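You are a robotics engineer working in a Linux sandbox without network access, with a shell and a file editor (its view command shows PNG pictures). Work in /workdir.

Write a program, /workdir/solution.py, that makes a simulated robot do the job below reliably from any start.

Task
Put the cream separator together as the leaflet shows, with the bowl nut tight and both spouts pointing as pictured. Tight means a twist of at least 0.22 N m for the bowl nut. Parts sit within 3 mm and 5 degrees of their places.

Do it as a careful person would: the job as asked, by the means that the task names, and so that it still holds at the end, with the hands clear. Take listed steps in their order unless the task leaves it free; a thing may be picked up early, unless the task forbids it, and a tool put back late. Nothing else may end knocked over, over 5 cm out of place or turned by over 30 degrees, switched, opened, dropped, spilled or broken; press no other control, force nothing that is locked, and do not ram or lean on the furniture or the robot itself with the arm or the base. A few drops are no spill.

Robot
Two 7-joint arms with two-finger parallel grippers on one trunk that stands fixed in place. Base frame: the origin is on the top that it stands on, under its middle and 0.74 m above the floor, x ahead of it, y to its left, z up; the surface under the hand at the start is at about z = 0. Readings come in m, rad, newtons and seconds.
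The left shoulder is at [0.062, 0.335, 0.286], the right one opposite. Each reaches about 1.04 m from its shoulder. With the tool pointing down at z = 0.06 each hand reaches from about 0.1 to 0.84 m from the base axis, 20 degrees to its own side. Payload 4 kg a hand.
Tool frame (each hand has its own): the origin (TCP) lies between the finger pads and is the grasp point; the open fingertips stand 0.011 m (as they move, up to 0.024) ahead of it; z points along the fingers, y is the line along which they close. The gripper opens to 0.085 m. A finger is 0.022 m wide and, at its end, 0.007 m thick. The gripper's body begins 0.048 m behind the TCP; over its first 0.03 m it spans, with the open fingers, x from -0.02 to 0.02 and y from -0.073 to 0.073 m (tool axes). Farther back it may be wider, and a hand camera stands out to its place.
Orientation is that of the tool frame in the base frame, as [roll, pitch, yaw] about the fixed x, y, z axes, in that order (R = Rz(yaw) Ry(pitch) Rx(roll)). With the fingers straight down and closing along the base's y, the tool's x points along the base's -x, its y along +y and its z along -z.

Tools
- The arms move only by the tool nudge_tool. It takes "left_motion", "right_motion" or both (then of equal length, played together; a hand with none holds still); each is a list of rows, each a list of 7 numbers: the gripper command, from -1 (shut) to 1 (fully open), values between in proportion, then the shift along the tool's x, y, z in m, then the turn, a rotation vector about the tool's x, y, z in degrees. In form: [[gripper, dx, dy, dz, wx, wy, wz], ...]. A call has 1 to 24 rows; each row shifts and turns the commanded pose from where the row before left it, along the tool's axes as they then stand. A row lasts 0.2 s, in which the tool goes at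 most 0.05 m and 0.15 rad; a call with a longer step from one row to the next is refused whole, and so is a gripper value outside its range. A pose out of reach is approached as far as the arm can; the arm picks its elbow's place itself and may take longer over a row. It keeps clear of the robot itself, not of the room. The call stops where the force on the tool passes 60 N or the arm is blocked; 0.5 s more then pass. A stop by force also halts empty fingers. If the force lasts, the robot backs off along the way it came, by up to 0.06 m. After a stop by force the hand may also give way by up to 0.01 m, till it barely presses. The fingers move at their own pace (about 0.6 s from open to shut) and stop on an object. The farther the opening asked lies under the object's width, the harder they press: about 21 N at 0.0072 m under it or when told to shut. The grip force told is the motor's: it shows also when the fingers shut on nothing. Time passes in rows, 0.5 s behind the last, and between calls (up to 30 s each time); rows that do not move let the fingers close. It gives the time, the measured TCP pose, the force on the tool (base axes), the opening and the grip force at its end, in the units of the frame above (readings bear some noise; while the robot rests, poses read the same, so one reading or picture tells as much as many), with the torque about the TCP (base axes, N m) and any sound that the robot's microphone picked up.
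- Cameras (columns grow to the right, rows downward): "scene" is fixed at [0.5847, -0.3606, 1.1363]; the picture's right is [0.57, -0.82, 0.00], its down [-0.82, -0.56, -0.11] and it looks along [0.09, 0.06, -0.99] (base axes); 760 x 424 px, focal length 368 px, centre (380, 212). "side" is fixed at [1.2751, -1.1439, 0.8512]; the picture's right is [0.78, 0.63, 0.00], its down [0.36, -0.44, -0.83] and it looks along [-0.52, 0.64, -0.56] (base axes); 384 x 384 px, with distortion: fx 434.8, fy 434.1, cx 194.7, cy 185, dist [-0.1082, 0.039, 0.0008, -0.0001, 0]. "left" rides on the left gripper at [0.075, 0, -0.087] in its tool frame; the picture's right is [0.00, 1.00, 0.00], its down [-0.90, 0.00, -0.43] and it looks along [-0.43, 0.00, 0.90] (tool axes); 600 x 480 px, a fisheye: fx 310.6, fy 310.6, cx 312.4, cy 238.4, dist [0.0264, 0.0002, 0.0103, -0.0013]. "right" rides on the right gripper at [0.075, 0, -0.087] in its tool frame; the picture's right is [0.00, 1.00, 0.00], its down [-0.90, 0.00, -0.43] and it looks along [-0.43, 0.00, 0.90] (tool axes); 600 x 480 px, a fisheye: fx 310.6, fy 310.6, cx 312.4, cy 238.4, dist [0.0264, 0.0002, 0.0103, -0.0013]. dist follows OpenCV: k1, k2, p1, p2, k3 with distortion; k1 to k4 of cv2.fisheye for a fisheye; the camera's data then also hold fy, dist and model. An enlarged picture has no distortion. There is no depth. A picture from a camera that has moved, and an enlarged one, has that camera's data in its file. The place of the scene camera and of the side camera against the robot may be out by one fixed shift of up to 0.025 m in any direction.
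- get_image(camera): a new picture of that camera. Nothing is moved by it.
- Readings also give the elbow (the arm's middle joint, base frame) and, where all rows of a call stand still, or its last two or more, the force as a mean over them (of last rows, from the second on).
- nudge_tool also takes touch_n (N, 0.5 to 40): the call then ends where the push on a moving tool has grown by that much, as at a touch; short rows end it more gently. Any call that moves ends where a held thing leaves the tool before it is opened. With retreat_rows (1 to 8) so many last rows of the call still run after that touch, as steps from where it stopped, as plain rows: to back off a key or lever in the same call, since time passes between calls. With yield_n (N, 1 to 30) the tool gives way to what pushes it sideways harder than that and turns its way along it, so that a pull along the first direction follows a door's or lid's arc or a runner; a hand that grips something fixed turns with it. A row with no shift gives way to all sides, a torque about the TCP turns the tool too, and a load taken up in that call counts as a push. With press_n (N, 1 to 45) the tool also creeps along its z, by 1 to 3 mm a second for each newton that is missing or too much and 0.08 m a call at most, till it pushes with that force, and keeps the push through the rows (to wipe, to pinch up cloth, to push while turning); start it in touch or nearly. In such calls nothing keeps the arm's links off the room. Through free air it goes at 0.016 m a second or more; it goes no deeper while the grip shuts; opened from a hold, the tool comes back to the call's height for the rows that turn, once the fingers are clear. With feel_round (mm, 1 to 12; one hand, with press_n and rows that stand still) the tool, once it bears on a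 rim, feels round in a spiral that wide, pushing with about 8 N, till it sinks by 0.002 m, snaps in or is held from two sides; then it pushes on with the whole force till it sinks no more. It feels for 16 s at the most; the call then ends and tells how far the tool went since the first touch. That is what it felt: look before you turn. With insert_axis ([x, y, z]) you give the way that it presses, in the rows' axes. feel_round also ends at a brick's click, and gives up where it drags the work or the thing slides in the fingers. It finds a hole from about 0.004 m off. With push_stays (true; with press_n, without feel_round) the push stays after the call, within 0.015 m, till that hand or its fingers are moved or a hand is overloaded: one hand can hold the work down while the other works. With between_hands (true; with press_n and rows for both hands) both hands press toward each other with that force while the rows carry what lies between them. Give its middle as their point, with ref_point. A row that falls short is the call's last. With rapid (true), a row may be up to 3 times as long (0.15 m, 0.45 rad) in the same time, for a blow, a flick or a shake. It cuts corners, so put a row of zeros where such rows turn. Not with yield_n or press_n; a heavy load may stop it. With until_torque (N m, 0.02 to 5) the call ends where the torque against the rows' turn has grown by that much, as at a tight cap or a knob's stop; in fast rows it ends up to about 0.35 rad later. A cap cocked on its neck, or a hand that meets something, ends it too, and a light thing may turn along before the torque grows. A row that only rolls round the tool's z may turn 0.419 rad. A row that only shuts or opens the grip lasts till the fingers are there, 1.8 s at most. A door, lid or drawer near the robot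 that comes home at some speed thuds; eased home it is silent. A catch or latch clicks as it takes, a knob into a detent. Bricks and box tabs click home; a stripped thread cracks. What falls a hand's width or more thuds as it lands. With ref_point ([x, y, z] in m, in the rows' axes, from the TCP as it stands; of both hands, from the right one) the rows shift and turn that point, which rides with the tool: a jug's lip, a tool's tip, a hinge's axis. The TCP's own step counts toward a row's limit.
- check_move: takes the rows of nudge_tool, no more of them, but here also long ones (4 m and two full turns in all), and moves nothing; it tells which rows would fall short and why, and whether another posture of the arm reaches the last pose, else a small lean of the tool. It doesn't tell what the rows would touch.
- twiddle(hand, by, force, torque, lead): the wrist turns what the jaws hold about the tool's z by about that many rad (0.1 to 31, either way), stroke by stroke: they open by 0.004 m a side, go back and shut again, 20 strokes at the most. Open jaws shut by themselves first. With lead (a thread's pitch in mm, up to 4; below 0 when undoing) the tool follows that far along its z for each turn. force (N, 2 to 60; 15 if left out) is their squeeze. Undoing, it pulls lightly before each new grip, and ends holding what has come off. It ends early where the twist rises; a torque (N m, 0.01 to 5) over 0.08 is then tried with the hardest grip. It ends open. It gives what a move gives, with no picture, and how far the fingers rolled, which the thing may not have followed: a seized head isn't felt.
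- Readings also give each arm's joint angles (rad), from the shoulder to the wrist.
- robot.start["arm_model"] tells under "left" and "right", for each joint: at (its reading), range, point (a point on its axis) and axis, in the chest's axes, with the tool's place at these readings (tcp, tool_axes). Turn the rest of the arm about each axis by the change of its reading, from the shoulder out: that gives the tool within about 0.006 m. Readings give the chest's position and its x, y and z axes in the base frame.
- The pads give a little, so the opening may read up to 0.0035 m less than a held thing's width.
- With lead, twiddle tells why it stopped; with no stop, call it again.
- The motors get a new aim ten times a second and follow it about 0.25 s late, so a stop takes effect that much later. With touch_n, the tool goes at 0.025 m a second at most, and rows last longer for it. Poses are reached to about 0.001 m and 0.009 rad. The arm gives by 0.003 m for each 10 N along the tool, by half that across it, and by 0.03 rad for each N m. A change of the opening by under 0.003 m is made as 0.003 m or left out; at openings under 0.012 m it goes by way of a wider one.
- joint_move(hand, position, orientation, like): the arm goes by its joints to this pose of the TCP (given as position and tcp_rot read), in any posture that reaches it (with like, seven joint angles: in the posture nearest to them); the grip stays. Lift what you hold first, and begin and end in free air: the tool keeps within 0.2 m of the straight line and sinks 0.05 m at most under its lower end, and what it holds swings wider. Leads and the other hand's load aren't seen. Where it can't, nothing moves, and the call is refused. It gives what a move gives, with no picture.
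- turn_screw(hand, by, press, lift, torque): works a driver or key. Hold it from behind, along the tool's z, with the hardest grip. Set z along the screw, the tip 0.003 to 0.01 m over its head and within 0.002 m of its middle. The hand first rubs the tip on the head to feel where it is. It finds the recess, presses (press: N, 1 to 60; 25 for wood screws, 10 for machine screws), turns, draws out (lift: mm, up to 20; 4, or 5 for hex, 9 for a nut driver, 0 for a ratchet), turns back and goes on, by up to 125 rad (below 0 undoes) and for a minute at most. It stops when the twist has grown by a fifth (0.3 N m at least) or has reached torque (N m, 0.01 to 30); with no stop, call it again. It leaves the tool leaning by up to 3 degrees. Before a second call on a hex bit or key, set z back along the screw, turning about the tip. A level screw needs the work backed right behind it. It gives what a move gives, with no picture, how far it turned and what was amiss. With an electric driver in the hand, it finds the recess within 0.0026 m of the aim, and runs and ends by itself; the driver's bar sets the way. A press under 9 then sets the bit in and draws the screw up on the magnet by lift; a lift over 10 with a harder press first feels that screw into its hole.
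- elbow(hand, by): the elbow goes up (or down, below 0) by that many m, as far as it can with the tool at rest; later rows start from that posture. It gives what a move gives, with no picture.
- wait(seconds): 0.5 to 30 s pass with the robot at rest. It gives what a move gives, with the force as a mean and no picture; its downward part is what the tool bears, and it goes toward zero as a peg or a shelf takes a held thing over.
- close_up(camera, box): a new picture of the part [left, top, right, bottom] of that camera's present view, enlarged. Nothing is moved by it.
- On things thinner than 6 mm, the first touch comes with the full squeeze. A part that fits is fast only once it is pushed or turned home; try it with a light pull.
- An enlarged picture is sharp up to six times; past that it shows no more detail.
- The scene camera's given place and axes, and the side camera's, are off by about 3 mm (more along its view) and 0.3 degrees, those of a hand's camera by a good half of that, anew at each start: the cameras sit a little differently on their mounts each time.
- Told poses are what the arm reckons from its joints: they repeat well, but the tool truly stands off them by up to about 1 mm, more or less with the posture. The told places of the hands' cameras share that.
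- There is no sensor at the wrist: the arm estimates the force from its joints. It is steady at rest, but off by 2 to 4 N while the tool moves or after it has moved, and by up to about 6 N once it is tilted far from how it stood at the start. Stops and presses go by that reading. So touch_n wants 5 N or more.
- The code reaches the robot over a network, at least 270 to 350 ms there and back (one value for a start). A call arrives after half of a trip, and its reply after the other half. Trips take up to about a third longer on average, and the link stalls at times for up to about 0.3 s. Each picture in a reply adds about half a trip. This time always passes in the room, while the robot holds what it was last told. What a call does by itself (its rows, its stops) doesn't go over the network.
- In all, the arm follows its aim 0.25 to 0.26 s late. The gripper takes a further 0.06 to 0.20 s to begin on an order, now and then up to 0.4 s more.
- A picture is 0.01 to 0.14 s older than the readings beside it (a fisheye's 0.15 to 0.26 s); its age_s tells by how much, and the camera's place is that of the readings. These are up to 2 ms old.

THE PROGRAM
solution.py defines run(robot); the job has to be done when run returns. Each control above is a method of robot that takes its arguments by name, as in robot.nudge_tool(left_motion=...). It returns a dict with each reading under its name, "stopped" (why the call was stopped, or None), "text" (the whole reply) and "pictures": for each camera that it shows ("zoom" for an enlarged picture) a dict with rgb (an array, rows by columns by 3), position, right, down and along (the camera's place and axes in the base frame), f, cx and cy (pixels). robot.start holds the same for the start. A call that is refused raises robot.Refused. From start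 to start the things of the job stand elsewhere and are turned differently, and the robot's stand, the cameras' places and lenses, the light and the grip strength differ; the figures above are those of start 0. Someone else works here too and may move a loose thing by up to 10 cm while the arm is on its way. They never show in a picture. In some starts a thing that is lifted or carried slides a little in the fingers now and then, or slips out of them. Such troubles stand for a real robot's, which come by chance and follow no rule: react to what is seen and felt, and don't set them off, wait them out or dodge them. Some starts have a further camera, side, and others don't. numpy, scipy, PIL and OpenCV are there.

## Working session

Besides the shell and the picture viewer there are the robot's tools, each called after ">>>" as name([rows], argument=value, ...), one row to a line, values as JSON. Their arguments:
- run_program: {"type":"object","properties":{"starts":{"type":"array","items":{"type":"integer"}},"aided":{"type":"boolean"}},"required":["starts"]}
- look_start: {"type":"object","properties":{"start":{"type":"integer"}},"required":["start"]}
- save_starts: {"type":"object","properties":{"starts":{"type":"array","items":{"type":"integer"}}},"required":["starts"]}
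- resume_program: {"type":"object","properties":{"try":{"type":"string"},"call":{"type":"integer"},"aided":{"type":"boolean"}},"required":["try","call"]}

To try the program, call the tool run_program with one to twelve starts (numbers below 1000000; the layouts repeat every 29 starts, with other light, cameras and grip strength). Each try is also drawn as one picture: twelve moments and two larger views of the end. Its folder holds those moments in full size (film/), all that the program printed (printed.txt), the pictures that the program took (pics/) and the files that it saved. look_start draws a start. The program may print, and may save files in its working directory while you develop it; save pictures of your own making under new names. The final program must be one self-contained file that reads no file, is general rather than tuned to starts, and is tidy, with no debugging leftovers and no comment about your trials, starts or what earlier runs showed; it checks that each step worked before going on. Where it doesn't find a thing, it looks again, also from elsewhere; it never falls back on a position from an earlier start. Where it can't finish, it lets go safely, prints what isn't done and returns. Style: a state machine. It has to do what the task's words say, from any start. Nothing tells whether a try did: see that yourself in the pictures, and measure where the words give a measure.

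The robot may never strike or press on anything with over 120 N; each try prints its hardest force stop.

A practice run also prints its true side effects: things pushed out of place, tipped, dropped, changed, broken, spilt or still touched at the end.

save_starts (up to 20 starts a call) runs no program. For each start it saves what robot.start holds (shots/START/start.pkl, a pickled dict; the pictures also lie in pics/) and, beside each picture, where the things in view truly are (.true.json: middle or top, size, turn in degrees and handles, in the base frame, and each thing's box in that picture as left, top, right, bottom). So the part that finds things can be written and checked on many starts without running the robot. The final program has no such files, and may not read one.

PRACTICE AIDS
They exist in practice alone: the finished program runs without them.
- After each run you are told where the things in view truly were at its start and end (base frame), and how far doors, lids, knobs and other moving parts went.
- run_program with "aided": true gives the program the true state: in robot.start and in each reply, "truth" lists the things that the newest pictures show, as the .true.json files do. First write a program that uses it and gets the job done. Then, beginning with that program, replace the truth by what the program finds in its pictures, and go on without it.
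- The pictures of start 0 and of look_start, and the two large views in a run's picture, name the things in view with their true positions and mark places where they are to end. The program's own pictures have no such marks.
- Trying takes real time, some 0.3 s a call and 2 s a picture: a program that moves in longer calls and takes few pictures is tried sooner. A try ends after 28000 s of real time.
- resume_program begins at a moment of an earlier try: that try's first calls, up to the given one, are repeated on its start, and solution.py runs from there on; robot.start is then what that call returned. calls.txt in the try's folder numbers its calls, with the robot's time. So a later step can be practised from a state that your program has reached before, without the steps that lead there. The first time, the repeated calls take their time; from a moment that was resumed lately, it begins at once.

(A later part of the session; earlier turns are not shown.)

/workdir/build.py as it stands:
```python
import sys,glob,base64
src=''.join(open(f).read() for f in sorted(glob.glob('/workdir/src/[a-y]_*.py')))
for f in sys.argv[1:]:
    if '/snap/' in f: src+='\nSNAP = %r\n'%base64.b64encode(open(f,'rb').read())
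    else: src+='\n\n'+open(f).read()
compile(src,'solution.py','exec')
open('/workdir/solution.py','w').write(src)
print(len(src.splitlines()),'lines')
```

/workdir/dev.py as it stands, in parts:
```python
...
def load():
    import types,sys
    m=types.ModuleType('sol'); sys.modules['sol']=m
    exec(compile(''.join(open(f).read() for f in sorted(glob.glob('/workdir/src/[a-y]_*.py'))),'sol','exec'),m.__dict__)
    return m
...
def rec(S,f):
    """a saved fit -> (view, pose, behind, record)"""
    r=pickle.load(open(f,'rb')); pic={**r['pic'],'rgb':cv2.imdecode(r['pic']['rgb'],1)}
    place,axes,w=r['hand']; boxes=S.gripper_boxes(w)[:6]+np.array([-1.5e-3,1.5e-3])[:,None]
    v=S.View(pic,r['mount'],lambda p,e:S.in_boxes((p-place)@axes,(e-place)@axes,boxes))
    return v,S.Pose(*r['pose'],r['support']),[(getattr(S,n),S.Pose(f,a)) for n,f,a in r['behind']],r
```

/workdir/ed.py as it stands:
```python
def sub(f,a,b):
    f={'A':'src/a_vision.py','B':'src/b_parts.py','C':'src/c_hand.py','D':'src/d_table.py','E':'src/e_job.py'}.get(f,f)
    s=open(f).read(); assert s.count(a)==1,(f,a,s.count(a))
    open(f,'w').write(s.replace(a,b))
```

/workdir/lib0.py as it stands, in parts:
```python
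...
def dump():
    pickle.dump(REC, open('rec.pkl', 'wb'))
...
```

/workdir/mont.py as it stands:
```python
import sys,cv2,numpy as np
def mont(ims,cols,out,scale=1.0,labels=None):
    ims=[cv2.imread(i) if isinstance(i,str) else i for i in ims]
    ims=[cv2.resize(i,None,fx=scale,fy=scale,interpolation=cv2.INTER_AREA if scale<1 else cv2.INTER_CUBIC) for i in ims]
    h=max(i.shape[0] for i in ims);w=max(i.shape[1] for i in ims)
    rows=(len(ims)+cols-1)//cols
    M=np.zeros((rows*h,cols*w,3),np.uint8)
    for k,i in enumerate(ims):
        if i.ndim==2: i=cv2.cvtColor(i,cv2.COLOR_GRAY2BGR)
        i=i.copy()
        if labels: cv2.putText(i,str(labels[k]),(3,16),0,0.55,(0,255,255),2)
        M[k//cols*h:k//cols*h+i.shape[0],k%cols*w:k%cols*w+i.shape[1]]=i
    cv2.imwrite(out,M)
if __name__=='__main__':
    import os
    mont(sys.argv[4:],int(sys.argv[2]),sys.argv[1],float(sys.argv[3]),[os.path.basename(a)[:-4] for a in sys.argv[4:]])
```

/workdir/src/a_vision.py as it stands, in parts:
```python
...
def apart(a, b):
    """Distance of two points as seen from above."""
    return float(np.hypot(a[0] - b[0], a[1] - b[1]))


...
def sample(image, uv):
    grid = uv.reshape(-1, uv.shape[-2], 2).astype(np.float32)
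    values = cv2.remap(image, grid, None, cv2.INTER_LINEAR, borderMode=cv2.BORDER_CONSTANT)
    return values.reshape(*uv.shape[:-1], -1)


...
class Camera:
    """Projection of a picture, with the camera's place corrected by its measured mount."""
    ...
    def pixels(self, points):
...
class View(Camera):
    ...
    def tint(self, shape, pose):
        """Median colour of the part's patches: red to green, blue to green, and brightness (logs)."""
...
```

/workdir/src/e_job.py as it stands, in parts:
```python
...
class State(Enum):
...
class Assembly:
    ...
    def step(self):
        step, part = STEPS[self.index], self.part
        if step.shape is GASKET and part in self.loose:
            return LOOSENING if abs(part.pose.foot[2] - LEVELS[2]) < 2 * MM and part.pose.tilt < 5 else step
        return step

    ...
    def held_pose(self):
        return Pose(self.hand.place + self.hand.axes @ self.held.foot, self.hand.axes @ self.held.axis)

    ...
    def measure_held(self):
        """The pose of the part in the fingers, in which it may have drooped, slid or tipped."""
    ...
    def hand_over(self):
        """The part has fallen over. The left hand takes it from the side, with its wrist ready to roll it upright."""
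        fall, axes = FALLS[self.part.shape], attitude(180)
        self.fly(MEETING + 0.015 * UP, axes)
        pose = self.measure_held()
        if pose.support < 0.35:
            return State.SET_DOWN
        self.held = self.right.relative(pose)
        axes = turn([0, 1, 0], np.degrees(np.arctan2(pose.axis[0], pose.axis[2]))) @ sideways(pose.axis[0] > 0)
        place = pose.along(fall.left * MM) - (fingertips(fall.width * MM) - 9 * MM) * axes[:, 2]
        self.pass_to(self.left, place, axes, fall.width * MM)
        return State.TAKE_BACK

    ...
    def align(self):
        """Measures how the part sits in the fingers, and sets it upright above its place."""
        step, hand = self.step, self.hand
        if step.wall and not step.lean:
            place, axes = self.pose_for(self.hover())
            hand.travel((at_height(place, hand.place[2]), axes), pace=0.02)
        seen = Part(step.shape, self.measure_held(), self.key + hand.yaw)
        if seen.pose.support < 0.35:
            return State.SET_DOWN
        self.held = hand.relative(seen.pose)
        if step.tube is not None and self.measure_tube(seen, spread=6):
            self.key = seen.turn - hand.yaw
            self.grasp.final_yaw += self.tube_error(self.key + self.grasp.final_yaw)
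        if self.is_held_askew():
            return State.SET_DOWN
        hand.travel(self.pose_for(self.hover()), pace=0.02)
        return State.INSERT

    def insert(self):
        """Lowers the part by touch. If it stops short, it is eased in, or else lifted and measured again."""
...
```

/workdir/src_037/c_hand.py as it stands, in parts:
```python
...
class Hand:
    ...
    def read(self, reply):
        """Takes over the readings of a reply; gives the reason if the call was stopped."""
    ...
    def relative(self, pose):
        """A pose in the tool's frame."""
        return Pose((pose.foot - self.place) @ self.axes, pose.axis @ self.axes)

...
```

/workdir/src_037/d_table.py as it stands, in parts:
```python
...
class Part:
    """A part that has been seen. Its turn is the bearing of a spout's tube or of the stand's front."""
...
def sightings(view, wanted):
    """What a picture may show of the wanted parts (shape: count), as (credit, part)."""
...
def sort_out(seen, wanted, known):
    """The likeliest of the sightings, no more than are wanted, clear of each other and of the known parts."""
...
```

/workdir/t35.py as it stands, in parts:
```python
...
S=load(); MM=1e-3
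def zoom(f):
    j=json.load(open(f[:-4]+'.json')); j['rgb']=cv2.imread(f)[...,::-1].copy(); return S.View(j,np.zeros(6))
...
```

View /workdir/v/m.png

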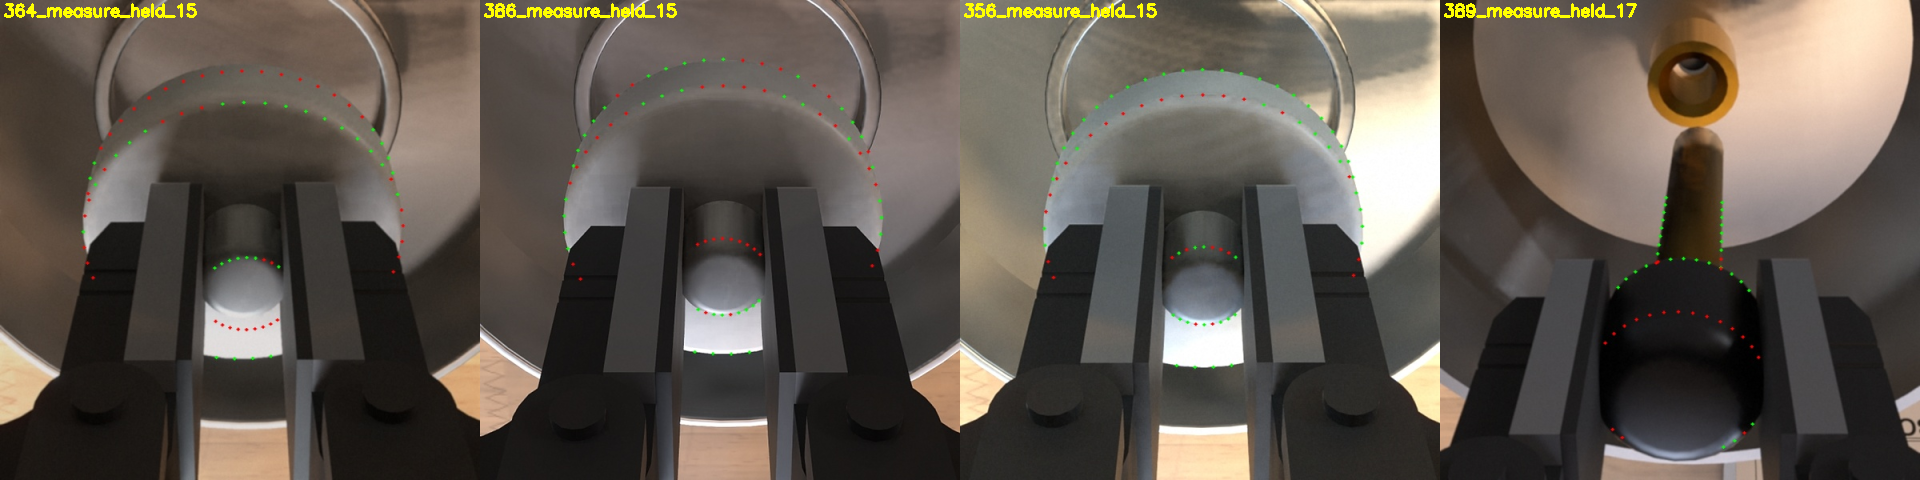

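```bash
cd /workdir && cat > e10.py <<'EOF'
from ed import sub
sub('E','''        seen = Part(step.shape, self.measure_held(), self.key + hand.yaw)
        if seen.pose.support < 0.35:
            return State.SET_DOWN
        self.held = hand.relative(seen.pose)
''','''        pose = self.measure_held()
        if pose.support > 0.35:
            self.held = hand.relative(pose)
        elif self.tries[State.SET_DOWN] % 2 == 0:
            return State.SET_DOWN
        seen = Part(step.shape, self.held_pose(), self.key + hand.yaw)
''')
sub('E','''        """Measures how the part sits in the fingers, and sets it upright above its place."""
''','''        """Measures how the part sits in the fingers, and sets it upright above its place. One that
        hardly shows is taken anew; if it then shows no better, it is placed as it was taken."""
''')
EOF
python3 e10.py; cat > t42.py <<'EOF'
from t35 import *
from collections import Counter
from multiprocessing import Pool
import os
name=lambda sh:next(n for n,v in S.__dict__.items() if v is sh)
def one(d):
    wanted=Counter([S.STAND]+[s.shape for s in S.STEPS]); seen=[]
    for f in sorted(glob.glob(d+'/pics/*_zoom.png'))[:10]:
        v=zoom(f)
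        for m,p in S.sightings(v,wanted): p.m,p.t=m,v.tint(p.shape,p.pose); seen.append((m,p))
    b=S.sort_out(seen,Counter([S.STAND]),[]); wanted[S.STAND]=0; lo=S.sort_out(seen,wanted,b)
    rest=[(m,p) for m,p in seen if all(S.apart(p.middle,q.middle)>.012 or q.shape is not p.shape for q in b+lo)]
    rival={}
    for q in b+lo:
        r=[(m,name(p.shape)) for m,p in rest if S.apart(p.middle,q.middle)<.75*max(p.shape.radius,q.shape.radius)+.005]
        rival[q]=max(r,default=(0,''))
    return d,[(name(p.shape),p.m,p.t,p.pose.foot,rival[p]) for p in b+lo]
if __name__=='__main__':
    with Pool(2) as P: R=P.map(one,sorted(glob.glob('runs/03[17]_start*')+glob.glob('runs/032_start*')))
    pickle.dump(R,open('v/surv.pkl','wb'))
    A={}
    for d,r in R:
        if len(r)!=19: print(d,len(r))
        for n,m,t,f,rv in r:
            A.setdefault(n,[]).append([m,*t,*f*1e3])
            if rv[0]>m-.06: print('   rival',d,n,'%.2f'%m,rv[1],'%.2f'%rv[0])
    for n,a in A.items():
        a=np.array(a); print(n,len(a),'cred %.2f %.2f'%(a[:,0].min(),np.median(a[:,0])),'tint',a[:,1:4].min(0),a[:,1:4].max(0),'xyz',a[:,4:].min(0).round(),a[:,4:].max(0).round())
EOF
time OMP_NUM_THREADS=1 timeout 570 python3 t42.py
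```

```text
real	9m30.006s
user	0m0.347s
sys	0m0.044s
```

```bash
cd /workdir && pkill -f t42.py; (OMP_NUM_THREADS=1 OPENBLAS_NUM_THREADS=1 nohup python3 - > v/t42.txt 2>&1 <<'EOF' &
import subprocess,os
src=open('t42.py').read().replace("with Pool(2) as P: R=P.map(one,sorted(glob.glob('runs/03[17]_start*')+glob.glob('runs/032_start*')))","R=[one(d) for d in sorted(glob.glob('runs/03[17]_start*'))]").replace("from multiprocessing import Pool","")
exec(compile(src,'t42','exec'))
EOF
); sleep 2; time python3 - <<'EOF'
import sys; sys.path.insert(0,'/workdir')
from t42 import *
d,r=one('runs/037_start58')
for x in r: print(x[0],'%.2f'%x[1],x[2],np.round(x[3]*1e3),x[4])
EOF
```

```text
STAND 0.83 [ 0.96 -0.07  3.9 ] [ 550. -189.    0.] (0.5117647058823529, 'PLUG')
DISC 0.94 [ 0.2  -0.12  4.29] [ 580. -492.   23.] (0, '')
DISC 0.92 [ 0.13 -0.04  4.44] [ 665. -497.   23.] (0, '')
TANK 0.92 [ 0.13 -0.04  4.57] [472. 179.   9.] (0, '')
DISC 0.91 [ 0.16 -0.12  4.23] [ 575. -570.   23.] (0.5631067961165048, 'GASKET')
DISC 0.88 [ 0.14 -0.09  4.49] [ 654. -653.   23.] (0, '')
DISC 0.85 [ 0.17 -0.12  4.36] [ 569. -648.   23.] (0.6461538461538462, 'PLUG')
HOOD 0.84 [ 0.18 -0.08  4.54] [ 490. -564.   10.] (0, '')
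DISC 0.83 [ 0.14 -0.08  4.49] [ 659. -575.   23.] (0, '')
DISTRIBUTOR 0.83 [ 0.46 -1.34  3.88] [ 496. -486.   10.] (0.5089285714285714, 'NUT')
BOTTOM 0.76 [ 0.18 -0.07  5.08] [ 501. -408.   11.] (0, '')
COPPER 0.74 [ 0.76 -0.64  3.58] [ 586. -414.   23.] (0.5458937198067633, 'GASKET')
PLUG 0.73 [ 0.19 -0.1   3.22] [ 482. -641.    0.] (0, '')
CREAM 0.72 [ 0.14 -0.38  4.74] [651. 193.  11.] (0, '')
FLOAT 0.72 [ 0.1  -0.03  4.89] [ 670. -419.   10.] (0, '')
NUT 0.71 [ 0.41 -1.23  4.08] [ 592. -333.   -0.] (0, '')
GASKET 0.62 [0.05 0.05 3.69] [ 675. -342.   22.] (0, '')
CHAMBER 0.61 [0.04 0.04 4.57] [448.  -4.  10.] (0, '')
SKIM 0.60 [-0.33  0.42  3.76] [643. -13.   9.] (0, '')
real	1m1.366s
user	1m0.540s
sys	0m0.220s
```

```bash
cd /workdir && ls shots | wc -l; ls shots/3/pics; ls v | head -80 | tr '\n' ' '; cat > t43.py <<'EOF'
from dev import *
from mont import mont
S=load()
ims=[]
for s in range(29):
    st=pickle.load(open('shots/%d/start.pkl'%s,'rb')); pic=st['pictures']['scene']
    c=S.Camera({**pic,'model':None},np.zeros(6))
    x,y=np.meshgrid(np.linspace(-.30,-.72,420),np.linspace(.44,.12,320))
    uv=c.pixels(np.dstack([y,x,0*x]))
    ims.append(S.sample(pic['rgb'],uv)[...,::-1].copy())
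mont(ims[:20],5,'v/m.png',.8)
EOF
python3 t43.py
```

```text
29
000_left.json
000_left.png
000_left.true.json
000_right.json
000_right.png
000_right.true.json
000_scene.json
000_scene.png
000_scene.true.json
000_side.json
000_side.png
000_side.true.json
a.png b.png c.png end037.png g.png m.png plug.pkl t42.txt 
```

View /workdir/v/m.png

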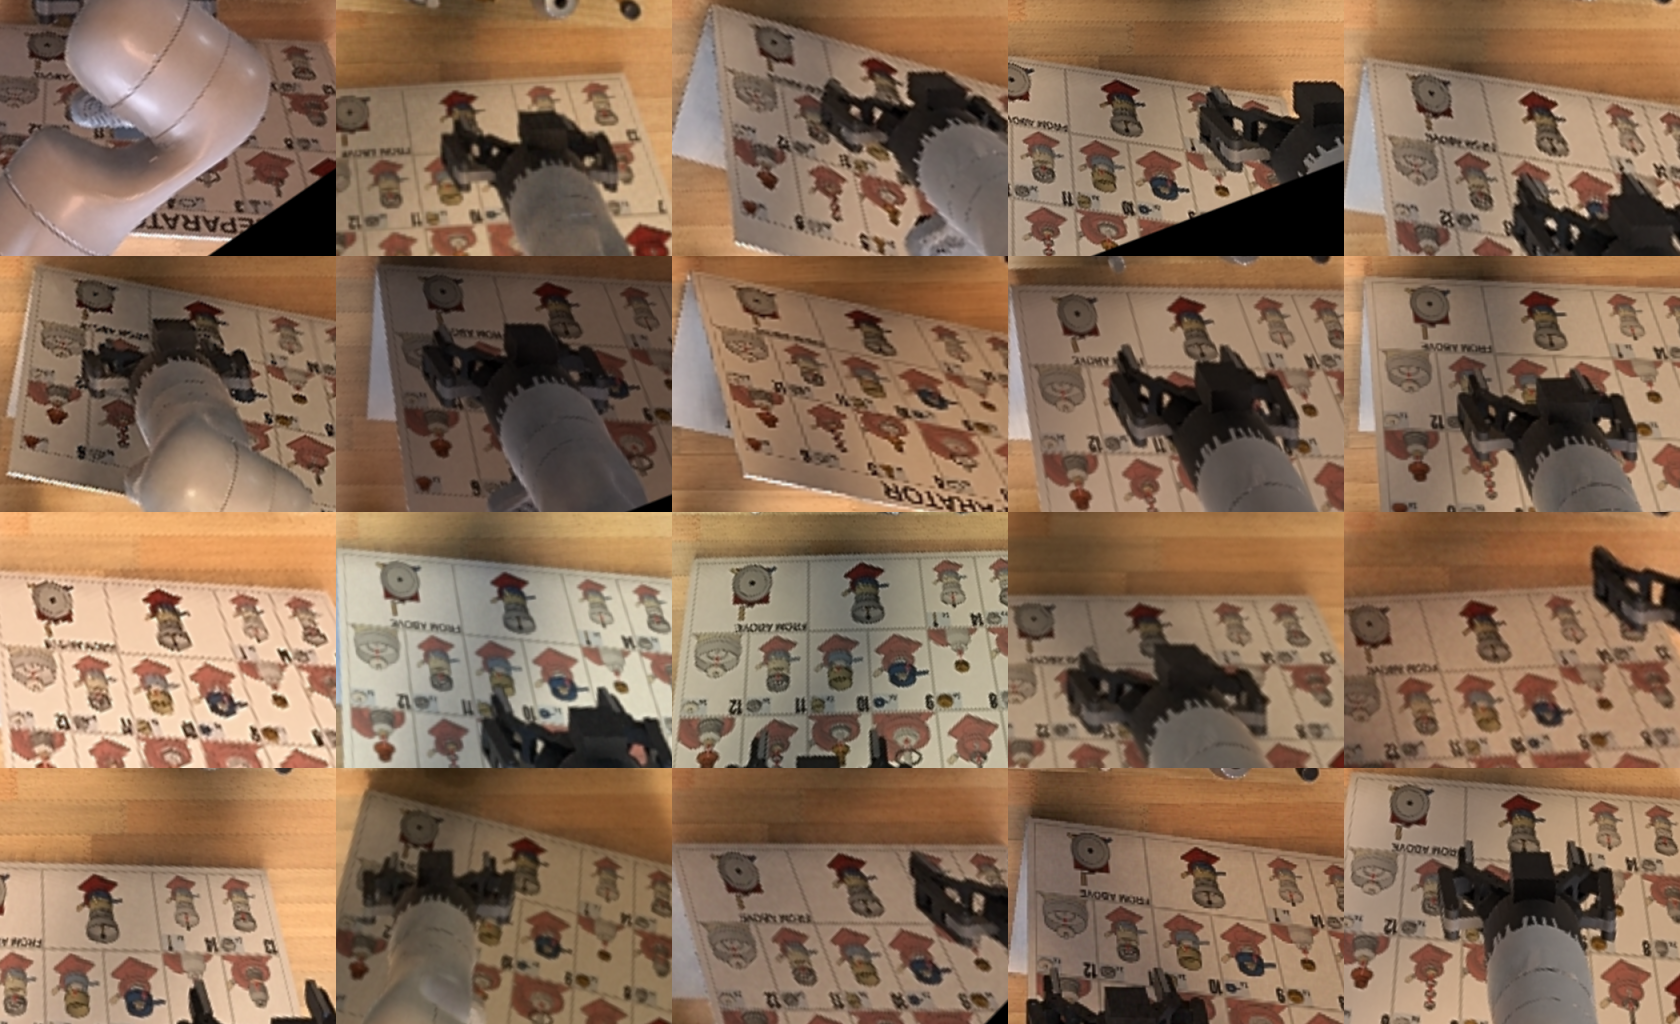

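```bash
cd /workdir && for i in $(seq 56); do [ -s v/t42.txt ] && grep -q "^STAND" v/t42.txt && break; sleep 10; done; cat v/t42.txt
```

```text
(no output)
```

```bash
cd /workdir && for i in $(seq 57); do [ -s v/t42.txt ] && grep -q "^STAND" v/t42.txt && break; sleep 10; done; cat v/t42.txt; pgrep -fa "python3 -" | head -3
```

```text
(no output)
```

```bash
cd /workdir && ls -la v/surv.pkl v/t42.txt 2>&1; ps aux | grep -c python; python3 - <<'EOF'
s=open('t42.py').read()
s=s.replace("from multiprocessing import Pool\n","").replace("    with Pool(2) as P: R=P.map(one,sorted(glob.glob('runs/03[17]_start*')+glob.glob('runs/032_start*')))\n    pickle.dump(R,open('v/surv.pkl','wb'))\n","    R=[one(d) for d in sorted(glob.glob('runs/%s_start*'%sys.argv[1]))]\n")
open('t42.py','w').write(s)
EOF
export OMP_NUM_THREADS=1 OPENBLAS_NUM_THREADS=1; python3 t42.py 031 > v/a.txt 2>&1 & python3 t42.py 037 > v/b.txt 2>&1; wait; cat v/a.txt v/b.txt
```

```text
ls: cannot access 'v/surv.pkl': No such file or directory
-rw-r--r-- 1 agent agent 0 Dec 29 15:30 v/t42.txt
3
Still running in the background as job /tmp/bash_jobs.1000/566dcad36178 (pid 6859).
```

```bash
cd /workdir; ps aux | grep "t42" | head -3 | cut -c1-150; cat v/a.txt v/b.txt
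```

```text
agent     7086  0.0  0.0   4320  2652 ?        S    16:12   0:00 grep t42
   rival runs/031_start48 CHAMBER 0.63 GASKET 0.62
   rival runs/031_start49 CHAMBER 0.62 GASKET 0.57
STAND 12 cred 0.67 0.82 tint [ 0.71 -0.34  3.91] [ 0.91 -0.12  4.36] xyz [ 535. -194.   -2.] [ 549. -187.    2.]
DISC 72 cred 0.82 0.93 tint [ 0.07 -0.36  4.38] [ 0.26 -0.05  4.84] xyz [ 565. -662.   21.] [ 678. -478.   24.]
TANK 12 cred 0.93 0.97 tint [ 0.04 -0.16  4.87] [0.14 0.02 5.33] xyz [447. 148.   7.] [475. 182.  11.]
DISTRIBUTOR 12 cred 0.83 0.95 tint [ 0.45 -1.66  3.9 ] [ 0.57 -1.34  4.37] xyz [ 487. -491.    1.] [ 508. -479.   21.]
GASKET 12 cred 0.68 0.81 tint [ 0.02 -0.19  3.62] [0.18 0.02 4.09] xyz [ 653. -351.   21.] [ 685. -322.   24.]
COPPER 12 cred 0.80 0.85 tint [ 0.66 -0.83  3.61] [ 0.81 -0.6   4.03] xyz [ 572. -421.   11.] [ 597. -404.   24.]
HOOD 12 cred 0.73 0.83 tint [ 0.13 -0.27  4.52] [ 0.24 -0.13  4.97] xyz [ 485. -570.    1.] [ 504. -556.   11.]
BOTTOM 12 cred 0.82 0.84 tint [-0.01 -0.22  5.29] [0.11 0.   5.56] xyz [ 487. -414.    2.] [ 511. -401.   12.]
PLUG 12 cred 0.74 0.82 tint [ 0.15 -0.27  3.4 ] [ 0.27 -0.1   3.78] xyz [ 478. -648.   -0.] [ 502. -634.   10.]
NUT 12 cred 0.73 0.77 tint [ 0.31 -1.4   3.95] [ 0.47 -0.97  5.21] xyz [ 569. -345.   -0.] [ 602. -325.   10.]
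CREAM 12 cred 0.72 0.78 tint [ 0.09 -0.5   4.61] [ 0.22 -0.34  4.91] xyz [625. 181.   9.] [653. 201.  13.]
FLOAT 12 cred 0.64 0.74 tint [ 0.04 -0.2   4.97] [ 0.17 -0.01  5.21] xyz [ 655. -429.    0.] [ 682. -401.   11.]
CHAMBER 12 cred 0.62 0.71 tint [ 0.04 -0.16  4.37] [0.15 0.03 5.27] xyz [437. -39.  -0.] [469.  -4.  11.]
SKIM 12 cred 0.60 0.69 tint [-0.36  0.15  3.78] [-0.15  0.46  4.16] xyz [634. -25.   8.] [665.  -5.  11.]
```

```bash
cd /workdir && cat > t44.py <<'EOF'
from t35 import *
for who in ('measure_1','verify_1','dropped_sightings_1'):
    R=[]
    for f_ in glob.glob('runs/03[0-7]_start*/ov/*_%s.pkl'%who)+glob.glob('runs/03[0-7]_start*/ov/*_%sb.pkl'%who):
        v,p,bb,rr=rec(S,f_)
        if p.support>.6 and rr['shape']=='GASKET':
            c=v.tint(S.GASKET,p)
            if c is not None: R.append(c)
    a=np.array(R); print(who,len(a)); 
    if len(a): print(np.percentile(a,[0,50,90,97,100],axis=0).T)
EOF
python3 t44.py; cat v/b.txt
```

```text
measure_1 170
[[-0.05  0.05  0.11  0.13  0.15]
 [-0.09  0.    0.04  0.08  0.09]
 [ 3.22  3.69  3.85  3.95  4.11]]
verify_1 65
[[-0.04  0.05  0.11  0.11  0.12]
 [-0.11 -0.02  0.05  0.08  0.1 ]
 [ 3.61  4.1   4.24  4.29  4.42]]
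dropped_sightings_1 0
   rival runs/037_start55 STAND 0.63 PLUG 0.58
STAND 12 cred 0.63 0.79 tint [ 0.65 -0.27  3.75] [ 0.96 -0.07  4.66] xyz [ 536. -197.   -1.] [ 557. -186.    2.]
TANK 12 cred 0.92 0.96 tint [ 0.02 -0.12  4.57] [ 0.13 -0.01  5.42] xyz [447. 149.   4.] [476. 179.  11.]
DISC 72 cred 0.72 0.92 tint [ 0.06 -0.27  4.22] [ 0.23 -0.03  4.97] xyz [ 547. -653.   22.] [ 681. -479.   24.]
COPPER 12 cred 0.74 0.84 tint [ 0.68 -0.75  3.45] [ 0.76 -0.6   4.11] xyz [ 556. -415.   22.] [ 600. -404.   24.]
DISTRIBUTOR 12 cred 0.77 0.89 tint [ 0.43 -1.48  3.85] [ 0.52 -1.31  4.65] xyz [ 472. -491.    9.] [ 512. -480.   11.]
BOTTOM 12 cred 0.72 0.83 tint [-0.02 -0.2   5.08] [0.2  0.01 5.56] xyz [ 472. -413.    9.] [ 515. -402.   12.]
PLUG 12 cred 0.73 0.81 tint [ 0.1  -0.24  3.22] [ 0.23 -0.07  3.93] xyz [ 462. -647.   -0.] [ 508. -635.   10.]
NUT 12 cred 0.71 0.75 tint [ 0.05 -1.37  3.99] [ 0.43 -0.66  5.52] xyz [ 554. -338.   -0.] [ 604. -321.   10.]
GASKET 12 cred 0.62 0.75 tint [ 0.04 -0.13  3.58] [0.14 0.05 4.32] xyz [ 638. -342.   21.] [ 688. -323.   25.]
CREAM 12 cred 0.71 0.76 tint [ 0.06 -0.5   4.6 ] [ 0.2  -0.35  5.12] xyz [624. 176.   7.] [655. 198.  12.]
HOOD 12 cred 0.63 0.81 tint [ 0.1  -0.21  4.34] [ 0.21 -0.08  5.22] xyz [ 467. -569.    1.] [ 508. -557.   11.]
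SKIM 12 cred 0.58 0.69 tint [-0.49  0.14  3.37] [-0.15  0.46  4.4 ] xyz [637. -30.   3.] [667.  -8.  12.]
FLOAT 12 cred 0.56 0.74 tint [ 0.07 -0.15  4.62] [ 0.13 -0.03  5.28] xyz [ 640. -420.    9.] [ 684. -400.   10.]
CHAMBER 12 cred 0.61 0.70 tint [ 0.03 -0.13  4.2 ] [0.17 0.04 5.3 ] xyz [438. -37.  -0.] [466.  -4.  10.]
```

```bash
cd /workdir && timeout 300 python3 mock.py 0.2 11 14 2>&1 | grep -E "^[0-9]+ |Traceback|Error" | cut -c1-60; cp -r src src_038; python3 build.py x/debug.py x/slip.py
```

```text
11 True t=965 calls=421 ['slip BOTTOM', 'slip DISC', 'force 
12 True t=962 calls=417 ['moved DISC', 'force stop', 'slip N
13 True t=987 calls=429 ['jam BOTTOM', 'jam BOTTOM', 'jam BO
1781 lines
```

>>> run_program(starts=[8,9,10,11,13,14,15,17])

```text
start 8: the program ran to its end; ended at 622 s after 234 calls; force stops 0; side effects: none; picture: runs/038_start8/film.png
truly, at the start (base frame, m): separator stand middle [0.5, -0.19, 0.048], turned 90.0 degrees; bowl bottom middle [0.486, -0.411, 0.054], turned 92.0 degrees; bowl gasket middle [0.653, -0.326, 0.024], turned 92.0 degrees; milk distributor middle [0.489, -0.488, 0.032], turned 92.0 degrees; cone disc middle [0.577, -0.563, 0.029], turned 92.0 degrees; cone disc middle [0.581, -0.641, 0.029], turned 92.0 degrees; cone disc middle [0.574, -0.485, 0.029], turned 92.0 degrees; cone disc middle [0.666, -0.637, 0.029], turned 92.0 degrees; cone disc middle [0.662, -0.559, 0.029], turned 92.0 degrees; cone disc middle [0.659, -0.482, 0.029], turned 92.0 degrees; copper top disc middle [0.571, -0.407, 0.035], turned 92.0 degrees; bowl hood middle [0.492, -0.566, 0.039], turned 92.0 degrees; skim milk spout middle [0.642, 0.008, 0.033], turned 143.0 degrees; cream spout middle [0.645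, 0.174, 0.04], turned -90.0 degrees; float chamber middle [0.466, -0.025, 0.028], turned 95.0 degrees; milk float middle [0.656, -0.404, 0.022], turned 92.0 degrees
truly, at the end (base frame, m): separator stand middle [0.5, -0.19, 0.048], turned 90.0 degrees; bowl bottom middle [0.543, -0.19, 0.12], turned 90.0 degrees; bowl gasket middle [0.543, -0.191, 0.085], turned 96.0 degrees; milk distributor middle [0.543, -0.191, 0.113], turned 92.0 degrees; cone disc middle [0.605, -0.528, 0.016], turned 103.0 degrees; cone disc middle [0.581, -0.641, 0.029], turned 93.0 degrees; cone disc middle [0.543, -0.191, 0.1], turned 93.0 degrees; cone disc middle [0.665, -0.637, 0.029], turned 93.0 degrees; cone disc middle [0.662, -0.559, 0.029], turned 93.0 degrees; cone disc middle [0.543, -0.191, 0.104], turned 93.0 degrees; copper top disc middle [0.57, -0.407, 0.035], turned 93.0 degrees; bowl hood middle [0.492, -0.566, 0.039], turned 93.0 degrees; skim milk spout middle [0.642, 0.008, 0.033], turned 143.0 degrees; cream spout middle [0.645, 0.174, 0.04], turned -90.0 degrees; float chamber middle [0.466, -0.025, 0.028], turned 95.0 degrees; milk float middle [0.655, -0.403, 0.022], turned 93.0 degrees
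Not done: cone disc 3, cone disc 4, cone disc 5, cone disc 6, top disc, hood, bowl nut, skim milk spout, cream spout, float chamber, float, tank, plug

start 9: the program ran to its end; ended at 1242 s after 361 calls; force stops 0; side effects: none; picture: runs/038_start9/film.png
truly, at the start (base frame, m): separator stand middle [0.5, -0.19, 0.048], turned 90.0 degrees; bowl bottom middle [0.509, -0.411, 0.054], turned 88.0 degrees; bowl gasket middle [0.682, -0.34, 0.024], turned 88.0 degrees; milk distributor middle [0.506, -0.489, 0.032], turned 88.0 degrees; cone disc middle [0.588, -0.57, 0.029], turned 88.0 degrees; cone disc middle [0.585, -0.648, 0.029], turned 88.0 degrees; cone disc middle [0.591, -0.492, 0.029], turned 88.0 degrees; cone disc middle [0.67, -0.651, 0.029], turned 88.0 degrees; cone disc middle [0.673, -0.574, 0.029], turned 88.0 degrees; cone disc middle [0.676, -0.496, 0.029], turned 88.0 degrees; copper top disc middle [0.594, -0.414, 0.035], turned 88.0 degrees; bowl hood middle [0.503, -0.567, 0.039], turned 88.0 degrees; skim milk spout middle [0.623, -0.003, 0.033], turned 138.0 degrees; cream spout middle [0.643, 0.161, 0.04], turned -95.0 degrees; float chamber middle [0.445, -0.018, 0.028], turned 90.0 degrees; milk float middle [0.679, -0.418, 0.022], turned 88.0 degrees
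truly, at the end (base frame, m): separator stand middle [0.5, -0.19, 0.048], turned 90.0 degrees; bowl bottom middle [0.543, -0.19, 0.12], turned 89.0 degrees; bowl gasket middle [0.543, -0.19, 0.085], turned 100.0 degrees; milk distributor middle [0.543, -0.19, 0.113], turned 88.0 degrees; cone disc middle [0.543, -0.19, 0.107], turned 87.0 degrees; cone disc middle [0.543, -0.19, 0.11], turned 87.0 degrees; cone disc middle [0.543, -0.19, 0.1], turned 87.0 degrees; cone disc middle [0.543, -0.19, 0.113], turned 88.0 degrees; cone disc middle [0.622, -0.415, 0.033], turned 88.0 degrees; cone disc middle [0.543, -0.19, 0.104], turned 88.0 degrees; copper top disc middle [0.594, -0.414, 0.035], turned 88.0 degrees; bowl hood middle [0.503, -0.567, 0.039], turned 88.0 degrees; skim milk spout middle [0.623, -0.003, 0.033], turned 138.0 degrees; cream spout middle [0.643, 0.161, 0.04], turned -95.0 degrees; float chamber middle [0.445, -0.018, 0.028], turned 90.0 degrees; milk float middle [0.679, -0.418, 0.022], turned 88.0 degrees
Not done: cone disc 6, top disc, hood, bowl nut, skim milk spout, cream spout, float chamber, float, tank, plug

start 10: the program ran to its end; ended at 1287 s after 536 calls; force stops 0; side effects: none; picture: runs/038_start10/film.png
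truly, at the start (base frame, m): separator stand middle [0.5, -0.19, 0.048], turned 90.0 degrees; bowl bottom middle [0.508, -0.403, 0.054], turned 86.0 degrees; bowl gasket middle [0.684, -0.337, 0.024], turned 86.0 degrees; milk distributor middle [0.503, -0.481, 0.032], turned 86.0 degrees; cone disc middle [0.582, -0.564, 0.029], turned 86.0 degrees; cone disc middle [0.576, -0.642, 0.029], turned 86.0 degrees; cone disc middle [0.588, -0.487, 0.029], turned 86.0 degrees; cone disc middle [0.661, -0.648, 0.029], turned 86.0 degrees; cone disc middle [0.667, -0.57, 0.029], turned 86.0 degrees; cone disc middle [0.672, -0.493, 0.029], turned 86.0 degrees; copper top disc middle [0.593, -0.409, 0.035], turned 86.0 degrees; bowl hood middle [0.497, -0.558, 0.039], turned 86.0 degrees; skim milk spout middle [0.617, 0.005, 0.033], turned 137.0 degrees; cream spout middle [0.639, 0.169, 0.04], turned -96.0 degrees; float chamber middle [0.439, -0.008, 0.028], turned 89.0 degrees; milk float middle [0.678, -0.415, 0.022], turned 86.0 degrees
truly, at the end (base frame, m): separator stand middle [0.5, -0.19, 0.048], turned 90.0 degrees; bowl bottom middle [0.543, -0.19, 0.12], turned 87.0 degrees; bowl gasket middle [0.543, -0.19, 0.085], turned 98.0 degrees; milk distributor middle [0.543, -0.19, 0.113], turned 78.0 degrees; cone disc middle [0.543, -0.19, 0.107], turned 79.0 degrees; cone disc middle [0.543, -0.19, 0.113], turned 83.0 degrees; cone disc middle [0.543, -0.19, 0.1], turned 84.0 degrees; cone disc middle [0.543, -0.191, 0.116], turned 83.0 degrees; cone disc middle [0.543, -0.19, 0.11], turned 83.0 degrees; cone disc middle [0.543, -0.19, 0.103], turned 82.0 degrees; copper top disc middle [0.543, -0.191, 0.126], turned 84.0 degrees; bowl hood middle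 [0.542, -0.19, 0.116], turned 83.0 degrees; skim milk spout middle [0.557, -0.21, 0.097], turned -56.0 degrees; cream spout middle [0.557, -0.17, 0.142], turned 55.0 degrees; float chamber middle [0.543, -0.19, 0.182], turned 88.0 degrees; milk float middle [0.543, -0.19, 0.187], turned 83.0 degrees
The separator is assembled.

start 11: the program ran to its end; ended at 1251 s after 508 calls; force stops 0; side effects: none; picture: runs/038_start11/film.png
truly, at the start (base frame, m): separator stand middle [0.507, -0.192, 0.048], turned 89.0 degrees; bowl bottom middle [0.512, -0.407, 0.054], turned 90.0 degrees; bowl gasket middle [0.682, -0.329, 0.024], turned 90.0 degrees; milk distributor middle [0.512, -0.485, 0.032], turned 90.0 degrees; cone disc middle [0.597, -0.563, 0.029], turned 90.0 degrees; cone disc middle [0.597, -0.641, 0.029], turned 90.0 degrees; cone disc middle [0.597, -0.485, 0.029], turned 90.0 degrees; cone disc middle [0.682, -0.641, 0.029], turned 90.0 degrees; cone disc middle [0.682, -0.563, 0.029], turned 90.0 degrees; cone disc middle [0.682, -0.485, 0.029], turned 90.0 degrees; copper top disc middle [0.597, -0.407, 0.035], turned 90.0 degrees; bowl hood middle [0.512, -0.563, 0.039], turned 90.0 degrees; skim milk spout middle [0.617, 0.0, 0.033], turned 143.0 degrees; cream spout middle [0.622, 0.166, 0.04], turned -90.0 degrees; float chamber middle [0.441, -0.03, 0.028], turned 95.0 degrees; milk float middle [0.682, -0.407, 0.022], turned 90.0 degrees
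truly, at the end (base frame, m): separator stand middle [0.507, -0.192, 0.048], turned 89.0 degrees; bowl bottom middle [0.55, -0.193, 0.12], turned 87.0 degrees; bowl gasket middle [0.55, -0.193, 0.085], turned 99.0 degrees; milk distributor middle [0.55, -0.192, 0.113], turned 88.0 degrees; cone disc middle [0.55, -0.193, 0.107], turned 87.0 degrees; cone disc middle [0.55, -0.192, 0.113], turned 88.0 degrees; cone disc middle [0.55, -0.193, 0.1], turned 87.0 degrees; cone disc middle [0.55, -0.192, 0.116], turned 88.0 degrees; cone disc middle [0.55, -0.192, 0.11], turned 87.0 degrees; cone disc middle [0.55, -0.193, 0.103], turned 89.0 degrees; copper top disc middle [0.55, -0.193, 0.126], turned 88.0 degrees; bowl hood middle [0.549, -0.192, 0.116], turned 87.0 degrees; skim milk spout middle [0.563, -0.212, 0.097], turned -57.0 degrees; cream spout middle [0.563, -0.173, 0.142], turned 54.0 degrees; float chamber middle [0.549, -0.192, 0.182], turned 95.0 degrees; milk float middle [0.549, -0.192, 0.187], turned 90.0 degrees
The separator is assembled.

start 13: the program ran to its end; ended at 1272 s after 502 calls; force stops 0; side effects: none; picture: runs/038_start13/film.png
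truly, at the start (base frame, m): separator stand middle [0.5, -0.19, 0.048], turned 90.0 degrees; bowl bottom middle [0.502, -0.409, 0.054], turned 89.0 degrees; bowl gasket middle [0.673, -0.333, 0.024], turned 89.0 degrees; milk distributor middle [0.501, -0.487, 0.032], turned 89.0 degrees; cone disc middle [0.585, -0.566, 0.029], turned 89.0 degrees; cone disc middle [0.584, -0.644, 0.029], turned 89.0 degrees; cone disc middle [0.586, -0.488, 0.029], turned 89.0 degrees; cone disc middle [0.669, -0.645, 0.029], turned 89.0 degrees; cone disc middle [0.67, -0.567, 0.029], turned 89.0 degrees; cone disc middle [0.671, -0.489, 0.029], turned 89.0 degrees; copper top disc middle [0.587, -0.41, 0.035], turned 89.0 degrees; bowl hood middle [0.5, -0.565, 0.039], turned 89.0 degrees; skim milk spout middle [0.618, 0.007, 0.033], turned 137.0 degrees; cream spout middle [0.639, 0.171, 0.04], turned -96.0 degrees; float chamber middle [0.44, -0.006, 0.028], turned 89.0 degrees; milk float middle [0.672, -0.411, 0.022], turned 89.0 degrees
truly, at the end (base frame, m): separator stand middle [0.5, -0.19, 0.048], turned 90.0 degrees; bowl bottom middle [0.543, -0.19, 0.12], turned 87.0 degrees; bowl gasket middle [0.542, -0.19, 0.085], turned 95.0 degrees; milk distributor middle [0.543, -0.19, 0.113], turned 90.0 degrees; cone disc middle [0.543, -0.19, 0.107], turned 89.0 degrees; cone disc middle [0.544, -0.19, 0.113], turned 86.0 degrees; cone disc middle [0.543, -0.189, 0.1], turned 90.0 degrees; cone disc middle [0.544, -0.19, 0.116], turned 85.0 degrees; cone disc middle [0.544, -0.19, 0.11], turned 88.0 degrees; cone disc middle [0.543, -0.189, 0.103], turned 89.0 degrees; copper top disc middle [0.544, -0.19, 0.126], turned 84.0 degrees; bowl hood middle [0.543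, -0.19, 0.116], turned 86.0 degrees; skim milk spout middle [0.557, -0.21, 0.097], turned -55.0 degrees; cream spout middle [0.556, -0.169, 0.142], turned 56.0 degrees; float chamber middle [0.543, -0.189, 0.182], turned 90.0 degrees; milk float middle [0.543, -0.189, 0.187], turned 89.0 degrees
The separator is assembled.

start 14: the program ran to its end; ended at 733 s after 149 calls; force stops 0; side effects: none; picture: runs/038_start14/film.png
truly, at the start (base frame, m): separator stand middle [0.5, -0.19, 0.048], turned 90.0 degrees; bowl bottom middle [0.503, -0.408, 0.054], turned 84.0 degrees; bowl gasket middle [0.68, -0.347, 0.024], turned 84.0 degrees; milk distributor middle [0.496, -0.485, 0.032], turned 84.0 degrees; cone disc middle [0.572, -0.571, 0.029], turned 84.0 degrees; cone disc middle [0.564, -0.649, 0.029], turned 84.0 degrees; cone disc middle [0.58, -0.494, 0.029], turned 84.0 degrees; cone disc middle [0.649, -0.658, 0.029], turned 84.0 degrees; cone disc middle [0.657, -0.58, 0.029], turned 84.0 degrees; cone disc middle [0.665, -0.502, 0.029], turned 84.0 degrees; copper top disc middle [0.588, -0.416, 0.035], turned 84.0 degrees; bowl hood middle [0.488, -0.563, 0.039], turned 84.0 degrees; skim milk spout middle [0.648, -0.006, 0.033], turned 142.0 degrees; cream spout middle [0.655, 0.16, 0.04], turned -91.0 degrees; float chamber middle [0.472, -0.035, 0.028], turned 94.0 degrees; milk float middle [0.673, -0.425, 0.022], turned 84.0 degrees
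truly, at the end (base frame, m): separator stand middle [0.5, -0.19, 0.048], turned 90.0 degrees; bowl bottom middle [0.515, -0.314, 0.025], turned -150.0 degrees; bowl gasket middle [0.68, -0.347, 0.024], turned 84.0 degrees; milk distributor middle [0.495, -0.485, 0.032], turned 84.0 degrees; cone disc middle [0.572, -0.571, 0.029], turned 84.0 degrees; cone disc middle [0.564, -0.649, 0.029], turned 84.0 degrees; cone disc middle [0.58, -0.494, 0.029], turned 84.0 degrees; cone disc middle [0.649, -0.658, 0.029], turned 84.0 degrees; cone disc middle [0.657, -0.58, 0.029], turned 84.0 degrees; cone disc middle [0.665, -0.502, 0.029], turned 84.0 degrees; copper top disc middle [0.588, -0.416, 0.035], turned 84.0 degrees; bowl hood middle [0.488, -0.563, 0.039], turned 84.0 degrees; skim milk spout middle [0.648, -0.006, 0.033], turned 142.0 degrees; cream spout middle [0.655, 0.16, 0.04], turned -91.0 degrees; float chamber middle [0.472, -0.035, 0.028], turned 94.0 degrees; milk float middle [0.672, -0.425, 0.022], turned 84.0 degrees
Not done: bowl bottom, gasket, distributor, cone disc 1, cone disc 2, cone disc 3, cone disc 4, cone disc 5, cone disc 6, top disc, hood, bowl nut, skim milk spout, cream spout, float chamber, float, tank, plug

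start 15: the program crashed; ended at 709 s after 298 calls; force stops 0; side effects: none; picture: runs/038_start15/film.png
truly, at the start (base frame, m): separator stand middle [0.501, -0.191, 0.048], turned 92.0 degrees; bowl bottom middle [0.512, -0.402, 0.054], turned 87.0 degrees; bowl gasket middle [0.685, -0.332, 0.024], turned 87.0 degrees; milk distributor middle [0.508, -0.48, 0.032], turned 87.0 degrees; cone disc middle [0.589, -0.562, 0.029], turned 87.0 degrees; cone disc middle [0.586, -0.639, 0.029], turned 87.0 degrees; cone disc middle [0.593, -0.484, 0.029], turned 87.0 degrees; cone disc middle [0.67, -0.643, 0.029], turned 87.0 degrees; cone disc middle [0.674, -0.565, 0.029], turned 87.0 degrees; cone disc middle [0.678, -0.488, 0.029], turned 87.0 degrees; copper top disc middle [0.596, -0.406, 0.035], turned 87.0 degrees; bowl hood middle [0.504, -0.558, 0.039], turned 87.0 degrees; skim milk spout middle [0.615, -0.007, 0.033], turned 141.0 degrees; cream spout middle [0.624, 0.159, 0.04], turned -92.0 degrees; float chamber middle [0.439, -0.033, 0.028], turned 93.0 degrees; milk float middle [0.681, -0.41, 0.022], turned 87.0 degrees
truly, at the end (base frame, m): separator stand middle [0.501, -0.191, 0.048], turned 92.0 degrees; bowl bottom middle [0.544, -0.189, 0.12], turned 87.0 degrees; bowl gasket middle [0.544, -0.19, 0.085], turned 98.0 degrees; milk distributor middle [0.544, -0.189, 0.113], turned 87.0 degrees; cone disc middle [0.544, -0.189, 0.107], turned 86.0 degrees; cone disc middle [0.544, -0.189, 0.113], turned 90.0 degrees; cone disc middle [0.544, -0.189, 0.1], turned 85.0 degrees; cone disc middle [0.544, -0.189, 0.117], turned 87.0 degrees; cone disc middle [0.544, -0.189, 0.11], turned 87.0 degrees; cone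 disc middle [0.544, -0.189, 0.103], turned 86.0 degrees; copper top disc middle [0.571, -0.268, 0.024], turned -105.0 degrees; bowl hood middle [0.504, -0.558, 0.039], turned 87.0 degrees; skim milk spout middle [0.615, -0.007, 0.033], turned 141.0 degrees; cream spout middle [0.624, 0.159, 0.04], turned -92.0 degrees; float chamber middle [0.439, -0.033, 0.028], turned 93.0 degrees; milk float middle [0.681, -0.41, 0.022], turned 87.0 degrees
Traceback (most recent call last):
  File "solution.py", line 1781, in run
    Assembly(_Robot(robot)).run()
    ~~~~~~~~~~~~~~~~~~~~~~~~~~~^^
  File "solution.py", line 979, in run
    state = getattr(self, state.name.lower())()
  File "solution.py", line 1729, in g
    try: nxt = f(self)
               ~^^^^^^
  File "solution.py", line 1368, in locate
    self.grasp = self.plan(self.right) or self.plan(self.left)
                 ~~~~~~~~~^^^^^^^^^^^^
  File "solution.py", line 1141, in plan
    place, axes = self.grasp_pose(pose, grasp)
                  ~~~~~~~~~~~~~~~^^^^^^^^^^^^^
  File "solution.py", line 1104, in grasp_pose
    tips = pose.along(FALLS[step.shape].right * MM) - 6 * MM * UP
                      ~~~~~^^^^^^^^^^^^
KeyError: <<run_path>.Shape object at 0x7f0a8df98e20>

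start 17: the program ran to its end; ended at 1401 s after 573 calls; force stops 0; side effects: none; picture: runs/038_start17/film.png
truly, at the start (base frame, m): separator stand middle [0.494, -0.189, 0.048], turned 91.0 degrees; bowl bottom middle [0.505, -0.406, 0.054], turned 87.0 degrees; bowl gasket middle [0.678, -0.336, 0.024], turned 87.0 degrees; milk distributor middle [0.501, -0.483, 0.032], turned 87.0 degrees; cone disc middle [0.582, -0.565, 0.029], turned 87.0 degrees; cone disc middle [0.578, -0.643, 0.029], turned 87.0 degrees; cone disc middle [0.586, -0.488, 0.029], turned 87.0 degrees; cone disc middle [0.663, -0.648, 0.029], turned 87.0 degrees; cone disc middle [0.667, -0.57, 0.029], turned 87.0 degrees; cone disc middle [0.671, -0.492, 0.029], turned 87.0 degrees; copper top disc middle [0.589, -0.41, 0.035], turned 87.0 degrees; bowl hood middle [0.497, -0.561, 0.039], turned 87.0 degrees; skim milk spout middle [0.62, 0.007, 0.033], turned 136.0 degrees; cream spout middle [0.643, 0.171, 0.04], turned -97.0 degrees; float chamber middle [0.442, -0.005, 0.028], turned 88.0 degrees; milk float middle [0.674, -0.414, 0.022], turned 87.0 degrees
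truly, at the end (base frame, m): separator stand middle [0.494, -0.189, 0.048], turned 91.0 degrees; bowl bottom middle [0.537, -0.189, 0.12], turned 87.0 degrees; bowl gasket middle [0.536, -0.188, 0.085], turned 94.0 degrees; milk distributor middle [0.537, -0.189, 0.113], turned 91.0 degrees; cone disc middle [0.538, -0.189, 0.107], turned 104.0 degrees; cone disc middle [0.538, -0.189, 0.113], turned 80.0 degrees; cone disc middle [0.537, -0.189, 0.1], turned 84.0 degrees; cone disc middle [0.538, -0.189, 0.116], turned -75.0 degrees; cone disc middle [0.537, -0.189, 0.11], turned 84.0 degrees; cone disc middle [0.538, -0.189, 0.103], turned 84.0 degrees; copper top disc middle [0.538, -0.189, 0.126], turned 85.0 degrees; bowl hood middle [0.537, -0.188, 0.116], turned 84.0 degrees; skim milk spout middle [0.551, -0.208, 0.097], turned -55.0 degrees; cream spout middle [0.551, -0.167, 0.142], turned 54.0 degrees; float chamber middle [0.536, -0.188, 0.182], turned 87.0 degrees; milk float middle [0.536, -0.188, 0.187], turned 90.0 degrees
The separator is assembled.
```

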